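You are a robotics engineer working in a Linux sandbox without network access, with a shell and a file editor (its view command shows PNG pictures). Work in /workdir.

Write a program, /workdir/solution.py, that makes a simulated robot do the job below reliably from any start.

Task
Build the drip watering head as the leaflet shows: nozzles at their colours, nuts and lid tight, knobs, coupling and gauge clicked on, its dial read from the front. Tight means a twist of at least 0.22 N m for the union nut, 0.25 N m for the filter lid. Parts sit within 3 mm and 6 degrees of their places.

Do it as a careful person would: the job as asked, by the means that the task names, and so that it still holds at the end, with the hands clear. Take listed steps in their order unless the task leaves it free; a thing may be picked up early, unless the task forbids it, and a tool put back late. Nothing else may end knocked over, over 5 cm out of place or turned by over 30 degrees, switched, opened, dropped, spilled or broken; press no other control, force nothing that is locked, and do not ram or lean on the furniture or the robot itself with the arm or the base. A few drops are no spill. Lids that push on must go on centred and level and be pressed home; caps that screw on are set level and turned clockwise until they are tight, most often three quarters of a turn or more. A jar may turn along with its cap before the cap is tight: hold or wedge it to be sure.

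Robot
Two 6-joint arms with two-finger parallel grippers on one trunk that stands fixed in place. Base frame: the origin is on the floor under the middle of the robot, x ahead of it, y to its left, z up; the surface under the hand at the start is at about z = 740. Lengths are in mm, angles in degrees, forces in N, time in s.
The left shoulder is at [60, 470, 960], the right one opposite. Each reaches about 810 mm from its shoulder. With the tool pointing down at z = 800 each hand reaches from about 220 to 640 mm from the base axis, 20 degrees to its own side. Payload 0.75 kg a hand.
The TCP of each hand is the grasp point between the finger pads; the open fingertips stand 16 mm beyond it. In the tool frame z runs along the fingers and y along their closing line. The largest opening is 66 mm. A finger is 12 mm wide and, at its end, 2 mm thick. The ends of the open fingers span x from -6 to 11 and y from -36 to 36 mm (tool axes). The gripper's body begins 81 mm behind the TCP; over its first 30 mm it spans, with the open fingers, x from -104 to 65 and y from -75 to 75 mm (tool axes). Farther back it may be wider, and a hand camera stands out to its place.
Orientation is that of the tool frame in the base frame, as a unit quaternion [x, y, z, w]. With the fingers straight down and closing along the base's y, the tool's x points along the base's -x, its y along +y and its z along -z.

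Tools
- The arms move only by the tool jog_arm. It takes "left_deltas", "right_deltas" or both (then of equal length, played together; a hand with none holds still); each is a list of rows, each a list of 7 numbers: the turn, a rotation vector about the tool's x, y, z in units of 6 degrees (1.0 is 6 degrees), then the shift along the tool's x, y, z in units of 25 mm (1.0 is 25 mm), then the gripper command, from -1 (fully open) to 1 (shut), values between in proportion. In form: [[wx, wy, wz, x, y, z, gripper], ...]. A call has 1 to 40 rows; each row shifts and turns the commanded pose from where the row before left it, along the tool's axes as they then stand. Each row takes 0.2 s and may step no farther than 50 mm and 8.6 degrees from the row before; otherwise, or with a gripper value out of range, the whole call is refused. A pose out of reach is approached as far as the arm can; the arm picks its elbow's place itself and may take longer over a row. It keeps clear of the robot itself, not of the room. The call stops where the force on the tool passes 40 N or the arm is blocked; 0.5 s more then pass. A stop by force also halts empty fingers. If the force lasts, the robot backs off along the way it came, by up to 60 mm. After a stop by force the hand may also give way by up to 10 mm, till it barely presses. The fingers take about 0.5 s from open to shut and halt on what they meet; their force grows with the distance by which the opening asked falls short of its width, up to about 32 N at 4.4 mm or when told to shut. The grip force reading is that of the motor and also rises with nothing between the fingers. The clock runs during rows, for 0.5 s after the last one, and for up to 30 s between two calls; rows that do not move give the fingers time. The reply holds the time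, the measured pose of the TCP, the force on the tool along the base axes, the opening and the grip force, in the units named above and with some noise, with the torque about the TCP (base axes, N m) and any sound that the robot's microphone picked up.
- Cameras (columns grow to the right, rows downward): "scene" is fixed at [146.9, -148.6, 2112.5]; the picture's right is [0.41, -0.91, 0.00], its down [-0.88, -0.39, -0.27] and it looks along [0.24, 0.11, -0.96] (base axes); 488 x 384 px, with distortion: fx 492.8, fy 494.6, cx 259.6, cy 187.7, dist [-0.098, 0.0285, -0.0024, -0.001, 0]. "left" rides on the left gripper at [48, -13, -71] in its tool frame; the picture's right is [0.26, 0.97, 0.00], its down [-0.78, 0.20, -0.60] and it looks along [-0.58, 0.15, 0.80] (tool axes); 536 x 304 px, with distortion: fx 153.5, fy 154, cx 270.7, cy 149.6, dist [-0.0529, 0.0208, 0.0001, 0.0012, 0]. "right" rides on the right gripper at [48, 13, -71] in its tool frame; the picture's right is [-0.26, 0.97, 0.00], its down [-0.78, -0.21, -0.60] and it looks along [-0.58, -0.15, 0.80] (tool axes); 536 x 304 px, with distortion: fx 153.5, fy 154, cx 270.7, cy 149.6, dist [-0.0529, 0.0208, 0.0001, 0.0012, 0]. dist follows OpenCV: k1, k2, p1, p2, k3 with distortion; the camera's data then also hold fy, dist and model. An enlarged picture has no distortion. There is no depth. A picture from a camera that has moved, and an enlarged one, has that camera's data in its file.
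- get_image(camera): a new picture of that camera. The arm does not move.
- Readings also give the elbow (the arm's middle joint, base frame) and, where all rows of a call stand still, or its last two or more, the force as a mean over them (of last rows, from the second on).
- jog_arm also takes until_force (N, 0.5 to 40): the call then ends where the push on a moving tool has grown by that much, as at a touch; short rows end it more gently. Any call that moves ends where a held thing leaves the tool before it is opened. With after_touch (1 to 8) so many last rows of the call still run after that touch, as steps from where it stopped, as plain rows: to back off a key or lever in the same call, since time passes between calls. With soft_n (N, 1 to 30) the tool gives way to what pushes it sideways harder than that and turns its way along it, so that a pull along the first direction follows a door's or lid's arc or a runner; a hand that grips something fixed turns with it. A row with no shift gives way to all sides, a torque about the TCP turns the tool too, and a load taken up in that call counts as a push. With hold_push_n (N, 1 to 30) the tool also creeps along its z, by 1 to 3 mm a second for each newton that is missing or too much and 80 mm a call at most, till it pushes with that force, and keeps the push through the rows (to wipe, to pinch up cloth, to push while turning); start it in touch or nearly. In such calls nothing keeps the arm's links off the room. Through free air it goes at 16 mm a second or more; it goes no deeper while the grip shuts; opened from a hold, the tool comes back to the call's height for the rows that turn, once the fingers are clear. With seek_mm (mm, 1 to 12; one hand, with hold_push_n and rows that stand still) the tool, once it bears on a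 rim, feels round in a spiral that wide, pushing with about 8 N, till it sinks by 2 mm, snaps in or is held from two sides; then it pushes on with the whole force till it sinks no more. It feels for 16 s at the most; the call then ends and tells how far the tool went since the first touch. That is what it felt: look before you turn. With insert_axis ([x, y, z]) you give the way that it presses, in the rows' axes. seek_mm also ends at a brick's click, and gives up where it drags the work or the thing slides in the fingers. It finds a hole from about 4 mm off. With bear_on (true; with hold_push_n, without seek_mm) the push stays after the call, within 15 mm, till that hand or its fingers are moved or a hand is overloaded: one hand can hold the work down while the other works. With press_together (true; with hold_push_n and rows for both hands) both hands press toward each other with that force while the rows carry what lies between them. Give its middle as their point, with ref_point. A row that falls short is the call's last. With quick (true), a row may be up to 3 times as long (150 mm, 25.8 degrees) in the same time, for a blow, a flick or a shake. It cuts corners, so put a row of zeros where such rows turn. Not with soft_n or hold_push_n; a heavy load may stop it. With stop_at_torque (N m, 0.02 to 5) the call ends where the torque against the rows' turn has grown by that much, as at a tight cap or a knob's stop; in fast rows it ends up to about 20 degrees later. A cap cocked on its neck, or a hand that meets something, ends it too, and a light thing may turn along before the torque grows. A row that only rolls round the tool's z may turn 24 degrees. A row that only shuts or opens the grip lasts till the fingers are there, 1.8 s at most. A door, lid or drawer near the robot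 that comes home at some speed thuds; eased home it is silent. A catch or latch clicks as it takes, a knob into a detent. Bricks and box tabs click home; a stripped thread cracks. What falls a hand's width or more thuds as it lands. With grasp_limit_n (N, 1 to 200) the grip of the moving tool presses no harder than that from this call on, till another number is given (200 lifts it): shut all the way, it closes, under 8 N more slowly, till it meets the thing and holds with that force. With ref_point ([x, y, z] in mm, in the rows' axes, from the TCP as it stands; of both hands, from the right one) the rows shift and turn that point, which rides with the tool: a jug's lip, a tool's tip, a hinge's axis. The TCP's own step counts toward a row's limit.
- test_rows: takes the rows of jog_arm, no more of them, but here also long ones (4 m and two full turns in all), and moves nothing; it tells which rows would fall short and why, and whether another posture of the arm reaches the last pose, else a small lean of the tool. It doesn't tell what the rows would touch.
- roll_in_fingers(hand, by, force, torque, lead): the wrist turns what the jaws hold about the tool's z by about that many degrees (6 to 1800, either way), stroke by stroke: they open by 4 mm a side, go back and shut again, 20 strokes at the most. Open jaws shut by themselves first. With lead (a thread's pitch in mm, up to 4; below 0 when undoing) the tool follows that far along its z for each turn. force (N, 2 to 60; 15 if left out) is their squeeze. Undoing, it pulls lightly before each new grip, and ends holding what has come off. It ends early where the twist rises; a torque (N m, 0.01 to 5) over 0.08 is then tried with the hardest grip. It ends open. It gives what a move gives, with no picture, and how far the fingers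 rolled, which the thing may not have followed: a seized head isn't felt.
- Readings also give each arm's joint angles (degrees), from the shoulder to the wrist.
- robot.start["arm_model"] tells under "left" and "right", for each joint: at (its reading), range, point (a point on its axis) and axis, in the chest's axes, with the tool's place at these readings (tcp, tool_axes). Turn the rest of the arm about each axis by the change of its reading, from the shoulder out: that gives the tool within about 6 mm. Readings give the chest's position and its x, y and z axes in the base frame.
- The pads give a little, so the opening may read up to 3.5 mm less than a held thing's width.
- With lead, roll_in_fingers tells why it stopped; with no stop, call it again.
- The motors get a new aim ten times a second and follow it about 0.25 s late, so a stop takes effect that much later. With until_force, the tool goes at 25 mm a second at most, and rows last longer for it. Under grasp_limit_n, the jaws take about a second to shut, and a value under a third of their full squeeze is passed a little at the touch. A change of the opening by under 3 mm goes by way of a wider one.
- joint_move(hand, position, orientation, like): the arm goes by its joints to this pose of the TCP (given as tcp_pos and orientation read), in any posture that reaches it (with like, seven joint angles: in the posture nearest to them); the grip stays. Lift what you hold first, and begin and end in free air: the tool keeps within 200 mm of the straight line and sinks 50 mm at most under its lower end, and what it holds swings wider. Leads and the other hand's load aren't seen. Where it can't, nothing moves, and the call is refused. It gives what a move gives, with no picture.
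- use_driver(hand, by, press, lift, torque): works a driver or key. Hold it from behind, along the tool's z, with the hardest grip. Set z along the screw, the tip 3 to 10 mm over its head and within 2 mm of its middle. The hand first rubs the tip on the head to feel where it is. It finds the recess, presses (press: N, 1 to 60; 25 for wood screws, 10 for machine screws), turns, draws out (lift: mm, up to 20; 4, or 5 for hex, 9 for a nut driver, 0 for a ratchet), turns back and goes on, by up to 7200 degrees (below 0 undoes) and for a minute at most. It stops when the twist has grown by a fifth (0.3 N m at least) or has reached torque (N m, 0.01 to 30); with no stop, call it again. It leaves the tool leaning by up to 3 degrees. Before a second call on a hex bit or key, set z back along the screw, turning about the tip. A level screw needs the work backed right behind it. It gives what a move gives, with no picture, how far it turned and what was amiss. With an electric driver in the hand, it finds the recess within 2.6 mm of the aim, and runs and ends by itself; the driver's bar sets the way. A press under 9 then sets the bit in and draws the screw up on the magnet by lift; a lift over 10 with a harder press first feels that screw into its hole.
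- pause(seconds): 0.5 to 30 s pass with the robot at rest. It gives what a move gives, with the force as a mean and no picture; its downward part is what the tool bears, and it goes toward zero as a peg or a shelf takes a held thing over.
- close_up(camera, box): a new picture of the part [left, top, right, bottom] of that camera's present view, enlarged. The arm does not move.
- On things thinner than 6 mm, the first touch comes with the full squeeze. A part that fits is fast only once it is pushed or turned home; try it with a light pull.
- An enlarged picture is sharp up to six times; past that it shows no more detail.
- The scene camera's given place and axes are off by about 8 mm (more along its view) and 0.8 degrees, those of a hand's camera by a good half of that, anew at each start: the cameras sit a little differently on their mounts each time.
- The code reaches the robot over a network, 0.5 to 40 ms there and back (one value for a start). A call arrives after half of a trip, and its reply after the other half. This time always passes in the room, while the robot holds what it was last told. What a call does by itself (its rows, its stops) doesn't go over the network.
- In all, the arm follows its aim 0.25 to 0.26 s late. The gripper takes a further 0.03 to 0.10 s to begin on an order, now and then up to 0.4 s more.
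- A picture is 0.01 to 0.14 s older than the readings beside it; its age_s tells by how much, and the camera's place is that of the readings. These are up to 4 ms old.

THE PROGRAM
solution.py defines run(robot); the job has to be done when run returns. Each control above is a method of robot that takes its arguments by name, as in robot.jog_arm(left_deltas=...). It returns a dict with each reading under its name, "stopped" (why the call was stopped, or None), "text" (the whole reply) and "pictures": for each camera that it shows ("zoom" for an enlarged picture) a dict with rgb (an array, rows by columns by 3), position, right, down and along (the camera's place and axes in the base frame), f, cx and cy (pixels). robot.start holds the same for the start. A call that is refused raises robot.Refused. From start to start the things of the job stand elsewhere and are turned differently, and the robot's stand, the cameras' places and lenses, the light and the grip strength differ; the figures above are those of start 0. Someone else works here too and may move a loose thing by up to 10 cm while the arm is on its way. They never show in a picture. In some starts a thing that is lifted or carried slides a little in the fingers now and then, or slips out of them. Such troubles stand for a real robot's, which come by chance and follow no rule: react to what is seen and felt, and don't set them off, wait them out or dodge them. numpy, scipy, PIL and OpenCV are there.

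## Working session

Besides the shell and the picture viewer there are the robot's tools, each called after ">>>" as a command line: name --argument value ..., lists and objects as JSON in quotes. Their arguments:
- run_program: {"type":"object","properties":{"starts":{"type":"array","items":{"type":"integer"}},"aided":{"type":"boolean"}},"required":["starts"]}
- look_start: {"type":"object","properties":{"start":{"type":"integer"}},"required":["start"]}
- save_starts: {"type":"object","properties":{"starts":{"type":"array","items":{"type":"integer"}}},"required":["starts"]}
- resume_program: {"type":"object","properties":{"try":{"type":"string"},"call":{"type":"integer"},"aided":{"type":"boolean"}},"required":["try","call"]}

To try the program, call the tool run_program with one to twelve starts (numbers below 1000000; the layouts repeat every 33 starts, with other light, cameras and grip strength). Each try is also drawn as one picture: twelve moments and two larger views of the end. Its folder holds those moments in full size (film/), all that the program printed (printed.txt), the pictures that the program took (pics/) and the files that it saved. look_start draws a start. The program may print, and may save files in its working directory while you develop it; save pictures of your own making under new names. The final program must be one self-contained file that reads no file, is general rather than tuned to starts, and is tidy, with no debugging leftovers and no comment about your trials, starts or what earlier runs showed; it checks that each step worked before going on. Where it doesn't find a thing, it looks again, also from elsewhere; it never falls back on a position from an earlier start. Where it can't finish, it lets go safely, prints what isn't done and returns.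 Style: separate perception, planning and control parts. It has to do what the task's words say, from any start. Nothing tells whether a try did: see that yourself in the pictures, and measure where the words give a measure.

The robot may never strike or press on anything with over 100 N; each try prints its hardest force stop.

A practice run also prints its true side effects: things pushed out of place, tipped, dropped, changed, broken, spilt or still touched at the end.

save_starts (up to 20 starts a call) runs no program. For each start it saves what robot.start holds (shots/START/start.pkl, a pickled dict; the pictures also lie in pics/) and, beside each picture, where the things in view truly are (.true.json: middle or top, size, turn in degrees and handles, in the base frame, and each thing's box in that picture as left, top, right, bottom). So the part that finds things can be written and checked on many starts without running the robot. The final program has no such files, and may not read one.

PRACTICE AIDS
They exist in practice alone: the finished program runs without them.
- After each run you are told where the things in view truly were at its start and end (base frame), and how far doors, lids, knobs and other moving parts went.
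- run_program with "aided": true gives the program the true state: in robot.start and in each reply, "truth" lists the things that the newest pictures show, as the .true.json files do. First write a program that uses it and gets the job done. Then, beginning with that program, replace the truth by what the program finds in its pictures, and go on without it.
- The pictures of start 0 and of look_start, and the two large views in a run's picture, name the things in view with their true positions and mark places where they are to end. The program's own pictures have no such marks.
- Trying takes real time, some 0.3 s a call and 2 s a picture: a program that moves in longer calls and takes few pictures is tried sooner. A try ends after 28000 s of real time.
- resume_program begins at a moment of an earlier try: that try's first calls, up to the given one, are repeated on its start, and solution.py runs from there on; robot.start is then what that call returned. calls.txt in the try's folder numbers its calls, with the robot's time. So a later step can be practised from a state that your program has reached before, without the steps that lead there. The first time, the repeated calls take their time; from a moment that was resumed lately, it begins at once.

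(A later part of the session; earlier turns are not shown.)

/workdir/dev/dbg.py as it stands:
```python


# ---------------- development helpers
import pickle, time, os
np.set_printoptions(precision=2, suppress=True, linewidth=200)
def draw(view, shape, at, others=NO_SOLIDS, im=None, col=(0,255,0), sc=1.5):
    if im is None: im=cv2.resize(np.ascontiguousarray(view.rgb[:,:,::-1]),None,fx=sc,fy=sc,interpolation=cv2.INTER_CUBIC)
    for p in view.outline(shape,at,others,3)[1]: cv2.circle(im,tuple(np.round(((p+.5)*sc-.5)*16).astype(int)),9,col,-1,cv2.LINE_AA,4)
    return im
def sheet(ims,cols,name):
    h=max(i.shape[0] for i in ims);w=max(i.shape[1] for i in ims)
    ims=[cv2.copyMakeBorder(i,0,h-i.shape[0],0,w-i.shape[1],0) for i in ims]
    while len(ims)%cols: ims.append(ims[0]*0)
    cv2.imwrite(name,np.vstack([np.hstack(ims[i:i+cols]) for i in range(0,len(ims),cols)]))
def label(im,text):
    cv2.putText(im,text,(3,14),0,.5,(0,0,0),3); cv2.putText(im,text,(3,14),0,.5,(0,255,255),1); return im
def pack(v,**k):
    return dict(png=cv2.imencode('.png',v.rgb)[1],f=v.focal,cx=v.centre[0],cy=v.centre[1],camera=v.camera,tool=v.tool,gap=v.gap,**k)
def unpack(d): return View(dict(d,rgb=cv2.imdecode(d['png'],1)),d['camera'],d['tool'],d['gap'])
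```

>>> run_program --starts '[8,16,3]' --aided true

```text
start 8: the program crashed; ended at 48 s after 44 calls; force stops 0; side effects: none; picture: runs/012_start8/film.png
truly, at the start (base frame, mm): manifold plate middle [548.0, -61.0, 779.0], turned -86.0 degrees; rubber seal middle [440.0, 300.0, 757.0], turned -90.0 degrees; red nozzle middle [505.0, 230.0, 771.0], turned -90.0 degrees; rubber seal middle [440.0, 230.0, 757.0], turned -90.0 degrees; blue nozzle middle [505.0, 160.0, 771.0], turned -90.0 degrees; rubber seal middle [440.0, 160.0, 757.0], turned -90.0 degrees; yellow nozzle middle [505.0, 300.0, 771.0], turned -90.0 degrees; filter screen middle [688.0, -377.0, 754.0], turned 90.0 degrees; filter gasket middle [443.0, -369.0, 757.0], turned -87.0 degrees; union nut middle [575.0, 305.0, 756.0], turned -90.0 degrees; valve knob middle [643.0, 300.0, 758.0], turned -90.0 degrees; union nut middle [575.0, 230.0, 756.0], turned -90.0 degrees; valve knob middle [643.0, 230.0, 758.0], turned -90.0 degrees; union nut middle [556.0, 143.0, 756.0], turned -61.0 degrees; valve knob middle [643.0, 160.0, 758.0], turned -90.0 degrees; filter lid middle [529.0, -275.0, 763.0], turned -87.0 degrees
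truly, at the end (base frame, mm): manifold plate middle [548.0, -61.0, 779.0], turned -86.0 degrees; rubber seal middle [440.0, 300.0, 757.0], turned -90.0 degrees; red nozzle middle [505.0, 230.0, 771.0], turned -90.0 degrees; rubber seal middle [440.0, 230.0, 757.0], turned -90.0 degrees; blue nozzle middle [505.0, 160.0, 771.0], turned -90.0 degrees; rubber seal middle [440.0, 160.0, 757.0], turned -90.0 degrees; yellow nozzle middle [505.0, 300.0, 771.0], turned -90.0 degrees; filter screen middle [688.0, -377.0, 754.0], turned 90.0 degrees; filter gasket middle [443.0, -369.0, 757.0], turned -87.0 degrees; union nut middle [575.0, 305.0, 756.0], turned -90.0 degrees; valve knob middle [643.0, 300.0, 758.0], turned -90.0 degrees; union nut middle [575.0, 230.0, 756.0], turned -90.0 degrees; valve knob middle [643.0, 230.0, 758.0], turned -90.0 degrees; union nut middle [556.0, 143.0, 756.0], turned -61.0 degrees; valve knob middle [643.0, 160.0, 758.0], turned -90.0 degrees; filter lid middle [529.0, -275.0, 763.0], turned -87.0 degrees
left mount 0.9811320754716981 [-3.5   1.31  2.55]
left 0.88 848 [15.35 16.62 -4.4   3.81 -2.41  0.17]
the left hand cannot reach [518.  25. 972.]
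left 0.86 933 [-3.18 -5.99  2.7  -1.   -0.71 -0.41]
the left hand cannot reach [475. -39. 941.]
right mount 1.0 [-7.64  2.21  6.85]
right 0.86 864 [ 9.61  7.26 -8.35 -3.12  0.62  4.26]
right 0.87 872 [ 0.39 -0.67 -1.64  0.    0.34  0.23]
right 0.83 917 [-1.61 -1.58 -0.96 -0.24  0.07 -0.13]
right 0.86 876 [ 0.25  0.51  0.09  0.1  -0.13  0.02]
{'left': array([-2.24, -0.17,  0.1 ,  5.23, -0.92, -3.01,  0.  , -0.02,  0.05,  0.47,  0.04,  0.  ,  0.39, -0.24,  0.02]), 'right': array([-0.44, -0.23, -1.3 ,  1.04, -2.43,  2.2 ,  0.  , -0.02,  0.48,  0.57, -0.04,  0.  ,  0.03, -0.4 ,  0.04])} [array([555.56, -61.79, -86.37])]
real 33.417019844055176
rubber seal [-0.33 -0.81  4.31 -0.62 -0.59  0.48] 1.4/1.0 1.0/0.2 1.7/-0.6 1.2/0.4 0.5/-0.4 0.6/-1.1 0.4/0.0 0.3/0.2 0.4/0.0 0.5/-0.0 [-0.13 -0.77 -0.25]
rubber seal [-0.33 -0.81  4.31 -0.62 -0.59  0.48] 1.0/0.4 0.8/0.8 1.0/0.6 0.9/-0.9 0.3/-0.2 0.6/0.1 0.6/0.0 0.2/-0.1 [-0.17 -1.07  0.05]
Traceback (most recent call last):
  File "solution.py", line 676, in call
    reply = getattr(self.robot, name)(**arguments)
Refused: row 1 steps farther than a row can; nothing moved

The above exception was the direct cause of the following exception:

Traceback (most recent call last):
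  File "solution.py", line 768, in run
    arm.move(shifted(arm.tool,(0,0,60)))
    ~~~~~~~~^^^^^^^^^^^^^^^^^^^^^^^^^^^^
  File "solution.py", line 609, in move
    reply = self.body.play({self: self.rows_through(self.path(goals, pace))})
  File "solution.py", line 691, in play
    reply = self.call("jog_arm", **deltas, **options)
  File "solution.py", line 680, in call
    raise Trouble(f"{name} was refused: {refusal}") from refusal
<run_path>.Trouble: jog_arm was refused: row 1 steps farther than a row can; nothing moved

start 16: the program crashed; ended at 50 s after 44 calls; force stops 0; side effects: none; picture: runs/012_start16/film.png
truly, at the start (base frame, mm): manifold plate middle [518.0, 40.0, 779.0], turned 13.0 degrees; rubber seal middle [440.0, 400.0, 757.0], turned -90.0 degrees; red nozzle middle [505.0, 330.0, 771.0], turned -90.0 degrees; rubber seal middle [440.0, 330.0, 757.0], turned -90.0 degrees; blue nozzle middle [505.0, 260.0, 771.0], turned -90.0 degrees; rubber seal middle [440.0, 260.0, 757.0], turned -90.0 degrees; yellow nozzle middle [505.0, 400.0, 771.0], turned -90.0 degrees; filter screen middle [349.0, -183.0, 754.0], turned 86.0 degrees; filter gasket middle [443.0, -260.0, 757.0], turned -90.0 degrees; union nut middle [565.0, 386.0, 756.0], turned 160.0 degrees; valve knob middle [643.0, 400.0, 758.0], turned -90.0 degrees; union nut middle [575.0, 330.0, 756.0], turned -90.0 degrees; valve knob middle [643.0, 330.0, 758.0], turned -90.0 degrees; union nut middle [579.0, 264.0, 756.0], turned 36.0 degrees; valve knob middle [640.0, 249.0, 758.0], turned 125.0 degrees; filter lid middle [534.0, -171.0, 763.0], turned -90.0 degrees
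truly, at the end (base frame, mm): manifold plate middle [518.0, 40.0, 779.0], turned 13.0 degrees; rubber seal middle [440.0, 400.0, 757.0], turned -90.0 degrees; red nozzle middle [505.0, 330.0, 771.0], turned -90.0 degrees; rubber seal middle [440.0, 330.0, 757.0], turned -90.0 degrees; blue nozzle middle [505.0, 260.0, 771.0], turned -90.0 degrees; rubber seal middle [440.0, 260.0, 757.0], turned -90.0 degrees; yellow nozzle middle [505.0, 400.0, 771.0], turned -90.0 degrees; filter screen middle [349.0, -183.0, 754.0], turned 86.0 degrees; filter gasket middle [443.0, -260.0, 757.0], turned -90.0 degrees; union nut middle [565.0, 386.0, 756.0], turned 160.0 degrees; valve knob middle [643.0, 400.0, 758.0], turned -90.0 degrees; union nut middle [575.0, 330.0, 756.0], turned -90.0 degrees; valve knob middle [643.0, 330.0, 758.0], turned -90.0 degrees; union nut middle [579.0, 264.0, 756.0], turned 36.0 degrees; valve knob middle [640.0, 249.0, 758.0], turned 125.0 degrees; filter lid middle [534.0, -171.0, 763.0], turned -90.0 degrees
left mount 0.9803921568627451 [ 0.75 -0.93  5.19]
left 0.87 860 [-8.21  1.49 -3.53 -0.62  1.69  0.02]
left 0.86 875 [ 0.64  0.39  1.1  -0.25 -0.25 -0.15]
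left 0.83 894 [ 0.2   0.35  0.88  0.16  0.48 -0.07]
left 0.89 865 [ 0.3  -0.27  1.02 -0.06 -0.    0.04]
right mount 0.970873786407767 [ 1.13 -2.26  1.93]
right 0.85 849 [-1.23  0.28  7.52 -0.57 -2.77  1.77]
right 0.88 829 [-0.7   0.65 -0.52  0.03  0.09  0.07]
right 0.85 906 [ 0.2  -1.09  0.13 -0.13 -0.03 -0.15]
the right hand cannot reach [483.  -0. 946.]
{'left': array([ 1.05,  0.53,  1.42, -2.  , -0.69,  1.04,  0.  ,  0.  , -0.48, -0.14,  0.62,  0.  , -0.1 , -0.22, -0.02]), 'right': array([-1.13,  0.44, -0.17,  1.79,  1.42,  1.63,  0.  , -0.02, -0.01, -0.19,  0.2 ,  0.  , -0.04, -0.18,  0.02])} [array([518.36,  38.11,  12.57])]
real 37.199843883514404
rubber seal [ 3.43  4.82  2.15  0.13 -0.85 -0.32] 1.7/1.3 2.1/-3.0 1.2/1.3 0.9/0.9 3.2/0.4 0.1/0.1 [ 0.3   0.07 -0.03]
rubber seal [ 3.43  4.82  2.15  0.13 -0.85 -0.32] 2.9/2.8 0.8/-1.6 1.1/1.5 0.8/-0.4 1.4/-0.6 2.9/0.3 0.4/1.1 0.5/-1.5 0.6/0.7 0.3/-0.1 [ 0.11  0.5  -0.  ]
Traceback (most recent call last):
  File "solution.py", line 676, in call
    reply = getattr(self.robot, name)(**arguments)
Refused: row 1 steps farther than a row can; nothing moved

The above exception was the direct cause of the following exception:

Traceback (most recent call last):
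  File "solution.py", line 768, in run
    arm.move(shifted(arm.tool,(0,0,60)))
    ~~~~~~~~^^^^^^^^^^^^^^^^^^^^^^^^^^^^
  File "solution.py", line 609, in move
    reply = self.body.play({self: self.rows_through(self.path(goals, pace))})
  File "solution.py", line 691, in play
    reply = self.call("jog_arm", **deltas, **options)
  File "solution.py", line 680, in call
    raise Trouble(f"{name} was refused: {refusal}") from refusal
<run_path>.Trouble: jog_arm was refused: row 1 steps farther than a row can; nothing moved

start 3: the program crashed; ended at 46 s after 41 calls; force stops 0; side effects: none; picture: runs/012_start3/film.png
truly, at the start (base frame, mm): manifold plate middle [506.0, 44.0, 779.0], turned -96.0 degrees; rubber seal middle [440.0, 400.0, 757.0], turned -90.0 degrees; red nozzle middle [505.0, 330.0, 771.0], turned -90.0 degrees; rubber seal middle [440.0, 330.0, 757.0], turned -90.0 degrees; blue nozzle middle [505.0, 260.0, 771.0], turned -90.0 degrees; rubber seal middle [440.0, 260.0, 757.0], turned -90.0 degrees; yellow nozzle middle [505.0, 400.0, 771.0], turned -90.0 degrees; filter screen middle [408.0, -143.0, 772.0], turned -26.0 degrees; filter gasket middle [455.0, -260.0, 757.0], turned -90.0 degrees; union nut middle [575.0, 405.0, 756.0], turned -90.0 degrees; valve knob middle [643.0, 400.0, 758.0], turned -90.0 degrees; union nut middle [575.0, 330.0, 756.0], turned -90.0 degrees; valve knob middle [643.0, 330.0, 758.0], turned -90.0 degrees; union nut middle [575.0, 255.0, 756.0], turned -90.0 degrees; valve knob middle [661.0, 251.0, 758.0], turned 171.0 degrees; filter lid middle [545.0, -170.0, 763.0], turned -90.0 degrees
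truly, at the end (base frame, mm): manifold plate middle [506.0, 44.0, 779.0], turned -96.0 degrees; rubber seal middle [440.0, 400.0, 757.0], turned -90.0 degrees; red nozzle middle [505.0, 330.0, 771.0], turned -90.0 degrees; rubber seal middle [440.0, 330.0, 757.0], turned -90.0 degrees; blue nozzle middle [505.0, 260.0, 771.0], turned -90.0 degrees; rubber seal middle [440.0, 260.0, 757.0], turned -90.0 degrees; yellow nozzle middle [505.0, 400.0, 771.0], turned -90.0 degrees; filter screen middle [408.0, -143.0, 772.0], turned -26.0 degrees; filter gasket middle [455.0, -260.0, 757.0], turned -90.0 degrees; union nut middle [575.0, 405.0, 756.0], turned -90.0 degrees; valve knob middle [643.0, 400.0, 758.0], turned -90.0 degrees; union nut middle [575.0, 330.0, 756.0], turned -90.0 degrees; valve knob middle [643.0, 330.0, 758.0], turned -90.0 degrees; union nut middle [575.0, 255.0, 756.0], turned -90.0 degrees; valve knob middle [661.0, 251.0, 758.0], turned 171.0 degrees; filter lid middle [545.0, -170.0, 763.0], turned -90.0 degrees
left mount 0.990909090909091 [-3.34  2.28  6.06]
left 0.91 870 [-3.37 11.11 -7.3  -0.23  2.99  3.44]
left 0.88 842 [-2.78  1.03 -4.87  0.9   0.39  0.31]
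left 0.89 943 [-1.5   0.08 -0.55 -0.11  0.23 -0.19]
left 0.89 900 [ 0.68 -0.39  0.56 -0.01 -0.22 -0.03]
right mount 0.9587628865979382 [5.85 1.48 0.44]
right 0.84 852 [-3.08 -9.62 -1.21 -3.32 -2.16  4.56]
right 0.88 877 [-2.66 -0.9  -3.57  0.12  0.47 -0.11]
right 0.85 900 [-1.52  0.39 -0.93  0.17  0.08 -0.03]
the right hand cannot reach [481.   3. 945.]
{'left': array([ 0.28, -0.49, -1.01, -0.69, -2.03, -4.09,  0.  ,  0.02,  0.4 ,  0.5 ,  0.19,  0.  ,  0.06, -0.37,  0.03]), 'right': array([-0.89, -0.05, -1.1 ,  2.17, -1.4 ,  4.04,  0.  , -0.01,  0.39, -0.32,  0.18,  0.  ,  0.17, -0.23,  0.05])} [array([511.8 ,  44.56, -96.78])]
real 38.986082553863525
rubber seal [ 1.22  4.16  2.29 -0.18 -0.78  0.22] 1.0/-1.0 0.7/-0.6 0.3/-0.4 [ 0.26 -0.87 -0.01]
rubber seal [ 1.22  4.16  2.29 -0.18 -0.78  0.22] 1.1/2.0 1.1/-1.7 0.9/-0.3 0.6/-0.3 0.5/-0.3 0.3/-0.3 0.3/-0.3 1.2/1.2 0.6/-2.5 0.7/2.4 [ 0.37 -0.94  0.27]
Traceback (most recent call last):
  File "solution.py", line 676, in call
    reply = getattr(self.robot, name)(**arguments)
Refused: row 1 steps farther than a row can; nothing moved

The above exception was the direct cause of the following exception:

Traceback (most recent call last):
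  File "solution.py", line 768, in run
    arm.move(shifted(arm.tool,(0,0,60)))
    ~~~~~~~~^^^^^^^^^^^^^^^^^^^^^^^^^^^^
  File "solution.py", line 609, in move
    reply = self.body.play({self: self.rows_through(self.path(goals, pace))})
  File "solution.py", line 691, in play
    reply = self.call("jog_arm", **deltas, **options)
  File "solution.py", line 680, in call
    raise Trouble(f"{name} was refused: {refusal}") from refusal
<run_path>.Trouble: jog_arm was refused: row 1 steps farther than a row can; nothing moved
```

```bash
cd /workdir; ls src
tail -12 runs/012_start3/calls.txt | cut -c1-330; ls runs/012_start3/pics | tail -4
```

```text
10_geometry.py
20_models.py
30_vision.py
40_calibration.py
60_control.py
29 36.7 s jog_arm
30 37.5 s jog_arm
31 38.2 s jog_arm
32 38.9 s jog_arm
33 39.6 s jog_arm
34 40.3 s jog_arm
35 41.0 s jog_arm
36 41.8 s jog_arm
37 44.1 s jog_arm
38 44.1 s close_up
39 46.2 s jog_arm
40 46.2 s close_up
045_zoom.json
045_zoom.png
047_zoom.json
047_zoom.png
```

View /workdir/runs/012_start3/film.png

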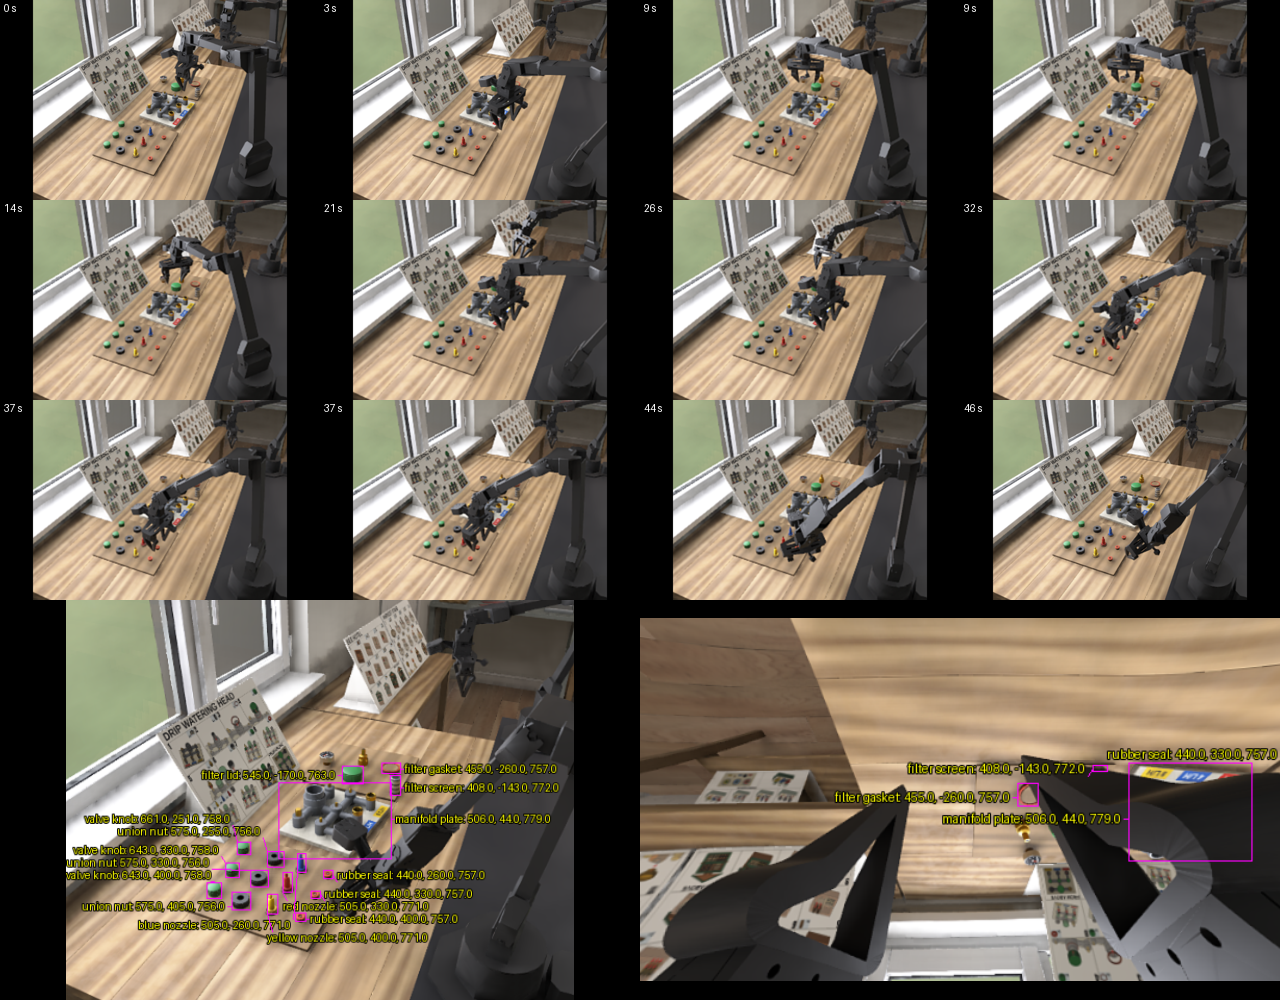

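```bash
cd /workdir; ls; ls src dev; wc -l src/*.py; cat build.sh
```

```text
__pycache__
build.sh
dev
pics
runs
shots
solution.py
src
start0
dev:
ba0.py
ba1.py
ba2.py
cal.pkl
cal1.py
cal2.py
dbg.py
edge0.py
ex1.py
ex2.py
ex3.py
ex4.py
ex5.py
ex6.py
ex7.py
ex7r.py
exlib.py
fing1.py
fing2.py
fing3.py
fing4.py
fr1.py
fr2.py
fr3.py
fr4.py
fr5.py
kin0.py
lib.py
m1.png
m2.png
m3.png
m4.png
mont.py
mounts.pkl
par.pkl
par2.pkl
poses0.pkl
rect.py
t.png
t2.png
tile.py
tmp.py

src:
10_geometry.py
20_models.py
30_vision.py
40_calibration.py
60_control.py
  150 src/10_geometry.py
  109 src/20_models.py
  173 src/30_vision.py
   89 src/40_calibration.py
  181 src/60_control.py
  702 total
#!/bin/bash
cd /workdir; cat src/*.py > dev/lib.py; cat dev/lib.py "$@" > solution.py; python3 -m py_compile solution.py && wc -l solution.py
```

```bash
cd /workdir; cat src/10_geometry.py src/20_models.py
```

```text
"""Builds the drip watering head that the leaflet shows.

Lengths are in mm, angles in degrees and forces in N. A pose is a 4 x 4 matrix in the base frame.
The parts of this file: geometry, models, perception, planning, control, the job.
"""
import itertools
from dataclasses import dataclass, field

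import cv2
import numpy as np
from scipy.spatial import ConvexHull
from scipy.spatial.transform import Rotation

cv2.setNumThreads(1)

HANDS = ("left", "right")
UP = np.array([0.0, 0.0, 1.0])


class Trouble(Exception):
    """A step did not work; the caller may try again."""


# ======================================================================================
# Geometry
# ======================================================================================

def rot(vector):
    """The rotation matrix of a rotation vector."""
    return cv2.Rodrigues(np.radians(np.asarray(vector, float)))[0]


def rotvec(matrix):
    return Rotation.from_matrix(matrix).as_rotvec(degrees=True)


def pose(place=(0, 0, 0), turn=np.eye(3)):
    result = np.eye(4)
    result[:3, :3], result[:3, 3] = turn, place
    return result


def flat_pose(x, y, z, yaw=0.0):
    return pose((x, y, z), rot(UP * yaw))


def inverse(a):
    return pose(-a[:3, :3].T @ a[:3, 3], a[:3, :3].T)


def carry(a, points):
    return np.asarray(points, float) @ a[:3, :3].T + a[:3, 3]


def shifted(a, by):
    return pose(a[:3, 3] + by, a[:3, :3])


def moved(a, twist):
    """The pose shifted by twist[:3] and turned about its own origin by twist[3:], in base axes."""
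    return pose(a[:3, 3] + twist[:3], rot(twist[3:]) @ a[:3, :3])


def twist_between(a, b):
    return np.r_[b[:3, 3] - a[:3, 3], rotvec(b[:3, :3] @ a[:3, :3].T)]


def length(vector):
    return np.linalg.norm(vector, axis=-1)


def unit(vector):
    return vector / (length(vector)[..., None] + 1e-12)


def heading(vector):
    return np.degrees(np.arctan2(vector[1], vector[0]))


def wrap(angle):
    return (angle + 180) % 360 - 180


def turn_onto(a, b):
    """The shortest rotation vector that takes direction a to direction b."""
    axis = np.cross(a, b)
    return unit(axis) * np.degrees(np.arctan2(length(axis), a @ b))


def angle_between(a, b):
    return np.degrees(np.arctan2(length(np.cross(a, b)), a @ b))


def tool_turn(yaw, pitch=0.0):
    """Fingers down, pitched forward toward the heading yaw, with the camera behind them."""
    return rot(UP * yaw) @ rot((0, -pitch, 0)) @ np.diag([-1.0, 1.0, -1.0])


class Kinematics:
    """One arm's chain of six joints."""

    JOINTS = [0, 1, 3, 4, 5, 6]

    def __init__(self, model, chest):
        self.zero = np.array(model["at"])[self.JOINTS]
        self.limits = np.array(model["range"])[self.JOINTS]
        self.points = np.array(model["point"])[self.JOINTS] + chest
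        self.axes = unit(np.array(model["axis"])[self.JOINTS])
        self.tool = pose(model["tcp"] + chest, Rotation.from_matrix(np.transpose(model["tool_axes"])).as_matrix())
        self.shoulder = self.points[1]
        self.wrist = carry(inverse(self.tool), self.points[4])

    def chain(self, angles):
        """The tool's pose, and a point and the direction of each joint's axis."""
        frame, points, axes = np.eye(4), [], []
        for axis, point, angle in zip(self.axes, self.points, angles - self.zero):
            points.append(carry(frame, point))
            axes.append(frame[:3, :3] @ axis)
            turn = rot(axis * angle)
            frame = frame @ pose(point - turn @ point, turn)
        return frame @ self.tool, np.array(points), np.array(axes)

    def forward(self, angles):
        return self.chain(angles)[0]

    def jacobian(self, angles, local=(0, 0, 0)):
        """The tool's pose, and the twist of a point of the tool for one degree of each joint."""
        tool, points, axes = self.chain(angles)
        return tool, np.vstack([np.radians(np.cross(axes, carry(tool, local) - points)).T, axes.T])

    def backward(self, goal, angles):
        """The joint angles near the given ones that reach a pose, or None."""
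        for _ in range(40):
            tool, jacobian = self.jacobian(angles)
            error = twist_between(tool, goal)
            if length(error) < 0.005:
                return angles
            step = np.linalg.solve(jacobian.T @ jacobian + 1e-4 * np.eye(6), jacobian.T @ error)
            angles = angles + step * min(1.0, 20 / np.abs(step).max())
        return None

    def weight_torques(self, angles):
        """About how many N m the arm's own weight puts on each joint."""
        tool, points, axes = self.chain(angles)
        middles = [0.3 * points[1] + 0.7 * points[2], (points[2] + points[4]) / 2, carry(tool, (-15, 0, -130))]
        torques = np.zeros(6)
        for joint, first in ((1, 0), (2, 1), (3, 2), (4, 2)):
            arm = np.sum(middles[first:] - points[joint], axis=0)
            torques[joint] = np.cross(arm, -0.0088 * UP) @ axes[joint]
        return torques


# ======================================================================================
# Models: the shapes of the hand, the plate and the parts
# ======================================================================================

TABLE = 740.0
BOARD = TABLE + 8.0


class Shape:
    """The edges that a thing shows in a picture, and the cylinders that it fills."""

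    def __init__(self):
        self.circles, self.walls, self.pipes, self.lines, self.cylinders = [], [], [], [], []

    def add_post(self, x, y, sections, circles):
        """An upright round thing: sections are (radius, z, radius, z), circles (radius, z)."""
        for r0, z0, r1, z1 in sections:
            self.walls.append((x, y, r0, z0, r1, z1))
            self.cylinders.append((x, y, z0, x, y, z1, min(r0, r1)))
        self.circles += [(x, y, z, r) for r, z in circles]

    def add_pipe(self, a, b, radius):
        self.pipes.append((np.array(a, float), np.array(b, float), radius))
        self.cylinders.append((*a, *b, radius))

    def add_lines(self, *corners):
        self.lines += [(np.array(a, float), np.array(b, float)) for a, b in zip(corners, corners[1:])]

    def solids(self, at):
        """Rows of (one end, other end, radius) in the base frame."""
        c = np.array(self.cylinders, float).reshape(-1, 7)
        return np.c_[carry(at, c[:, :3]), carry(at, c[:, 3:6]), c[:, 6]]

    def edges(self, eye, step):
        """Points on the edges as seen from the eye, and the edges' directions there."""
        points, directions, lines = [], [], list(self.lines)
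        for x, y, z, r in self.circles:
            a = np.linspace(0, 2 * np.pi, max(12, int(2 * np.pi * r / step)), endpoint=False)
            points.append(np.stack([x + r * np.cos(a), y + r * np.sin(a), z + 0 * a], 1))
            directions.append(np.stack([-np.sin(a), np.cos(a), 0 * a], 1))
        for x, y, r0, z0, r1, z1 in self.walls:
            to_eye = eye - (x, y, z0)
            cosine = (r0 + to_eye[2] * (r1 - r0) / (z1 - z0)) / (np.hypot(*to_eye[:2]) + 1e-9)
            for side in (-1, 1) if abs(cosine) < 1 else ():
                a = np.arctan2(to_eye[1], to_eye[0]) + side * np.arccos(cosine)
                out = np.array([np.cos(a), np.sin(a), 0])
                lines.append((r0 * out + (x, y, z0), r1 * out + (x, y, z1)))
        for a, b, r in self.pipes:
            axis = unit(b - a)
            to_eye = eye - a - axis * ((eye - a) @ axis)
            cosine = min(r / length(to_eye), 1)
            for side in (-1, 1):
                out = cosine * unit(to_eye) + side * np.sqrt(1 - cosine ** 2) * np.cross(axis, unit(to_eye))
                lines.append((a + r * out, b + r * out))
        for a, b in lines:
            count = max(1, int(length(b - a) / step))
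            points.append(a + ((np.arange(count) + 0.5) / count)[:, None] * (b - a))
            directions.append(np.tile(unit(b - a), (count, 1)))
        return np.vstack(points), np.vstack(directions)


# One finger in tool axes, with y counted outward from half the opening: z, x from, x to, y from, y to.
FINGER = [(16, -1.2, 8.5, 0, 2.1), (-30, -17.6, 18, 4.4, 21.7), (-47, -23, 26.5, 6, 26), (-81, -26, 26, 7, 28)]
FINGERTIP = np.array([3.6, 0.0, 16.0])
FINGER_CORNERS = np.array([[(x, y, z) for x in (x0, x1) for y in (y0, y1)] for z, x0, x1, y0, y1 in FINGER])
FINGER_PLANES = [np.unique(ConvexHull(np.vstack(pair)).equations.round(5), axis=0)
                 for pair in zip(FINGER_CORNERS, FINGER_CORNERS[1:])]


def finger_shape(gap):
    """The straight outlines of the open fingertips, in tool axes."""
    shape = Shape()
    for side in (-1, 1):
        for line in ([(0.0, -0.08, 16), (7.3, -0.08, 16)], [(-1.87, 0.1, 14.2), (-14.05, 3.44, -20)],
                     [(8.92, 2.91, 14.08), (13.45, 12.32, -8)]):
            shape.add_lines(*[(x, side * (gap / 2 + y), z) for x, y, z in line])
    return shape


# The plate's frame lies on the table under its middle, with the labels toward -y.
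PLATE_SIZE = np.array([119.4, 99.5, 15.0])
COLUMNS = {"red": -78.0, "blue": 0.0, "yellow": 78.0}
LABEL_ROW, OUTLET_ROW, VALVE_ROW, REAR_ROW = -86.8, -58.3, 1.7, 65.7


def plate_shape():
    shape, (w, d, top), pipe = Shape(), PLATE_SIZE, 27.35
    for x in COLUMNS.values():
        shape.add_post(x, OUTLET_ROW, [(13.0, top, 13.0, 46.3), (13.25, 46.3, 13.25, 56.4)],
                       [(13.0, top), (13.25, 46.3), (13.25, 56.4), (10.65, 56.4)])
        shape.add_post(x, VALVE_ROW, [(14.95, top, 14.95, 47.25), (3.5, 47.25, 3.5, 58.1)],
                       [(14.95, top), (14.95, 47.25), (3.5, 47.25), (3.5, 58.1)])
        shape.add_pipe((x, OUTLET_ROW, pipe), (x, VALVE_ROW, pipe), 9.0)
        shape.add_lines((x + 27.8, -96.3, top), (x + 27.8, -77.2, top), (x - 27.8, -77.2, top), (x - 27.8, -96.3, top))
    for x, body, shoulder, stud, end in ((-78, 15.65, 45.55, 7.3, 63.6), (78, 13.6, 45.45, 4.4, 57.6)):
        shape.add_post(x, REAR_ROW, [(body, top, body, shoulder), (stud, shoulder, stud, end)],
                       [(body, top), (body, shoulder), (stud, shoulder), (stud, end)])
    shape.add_post(0, REAR_ROW, [(28.8, top, 28.8, 61.4), (23.65, 61.4, 23.65, 78.4)],
                   [(28.8, top), (28.8, 61.4), (23.65, 78.4), (20.55, 78.4)])
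    for y in (VALVE_ROW, REAR_ROW):
        shape.add_pipe((-78, y, pipe), (78, y, pipe), 11.05)
    shape.add_pipe((0, VALVE_ROW, pipe), (0, REAR_ROW, pipe), 11.05)
    shape.add_lines(*[(x * w, y * d, top - 0.5) for x, y in ((-1, -1), (1, -1), (1, 1), (-1, 1), (-1, -1))])
    return shape


PLATE = plate_shape()
```

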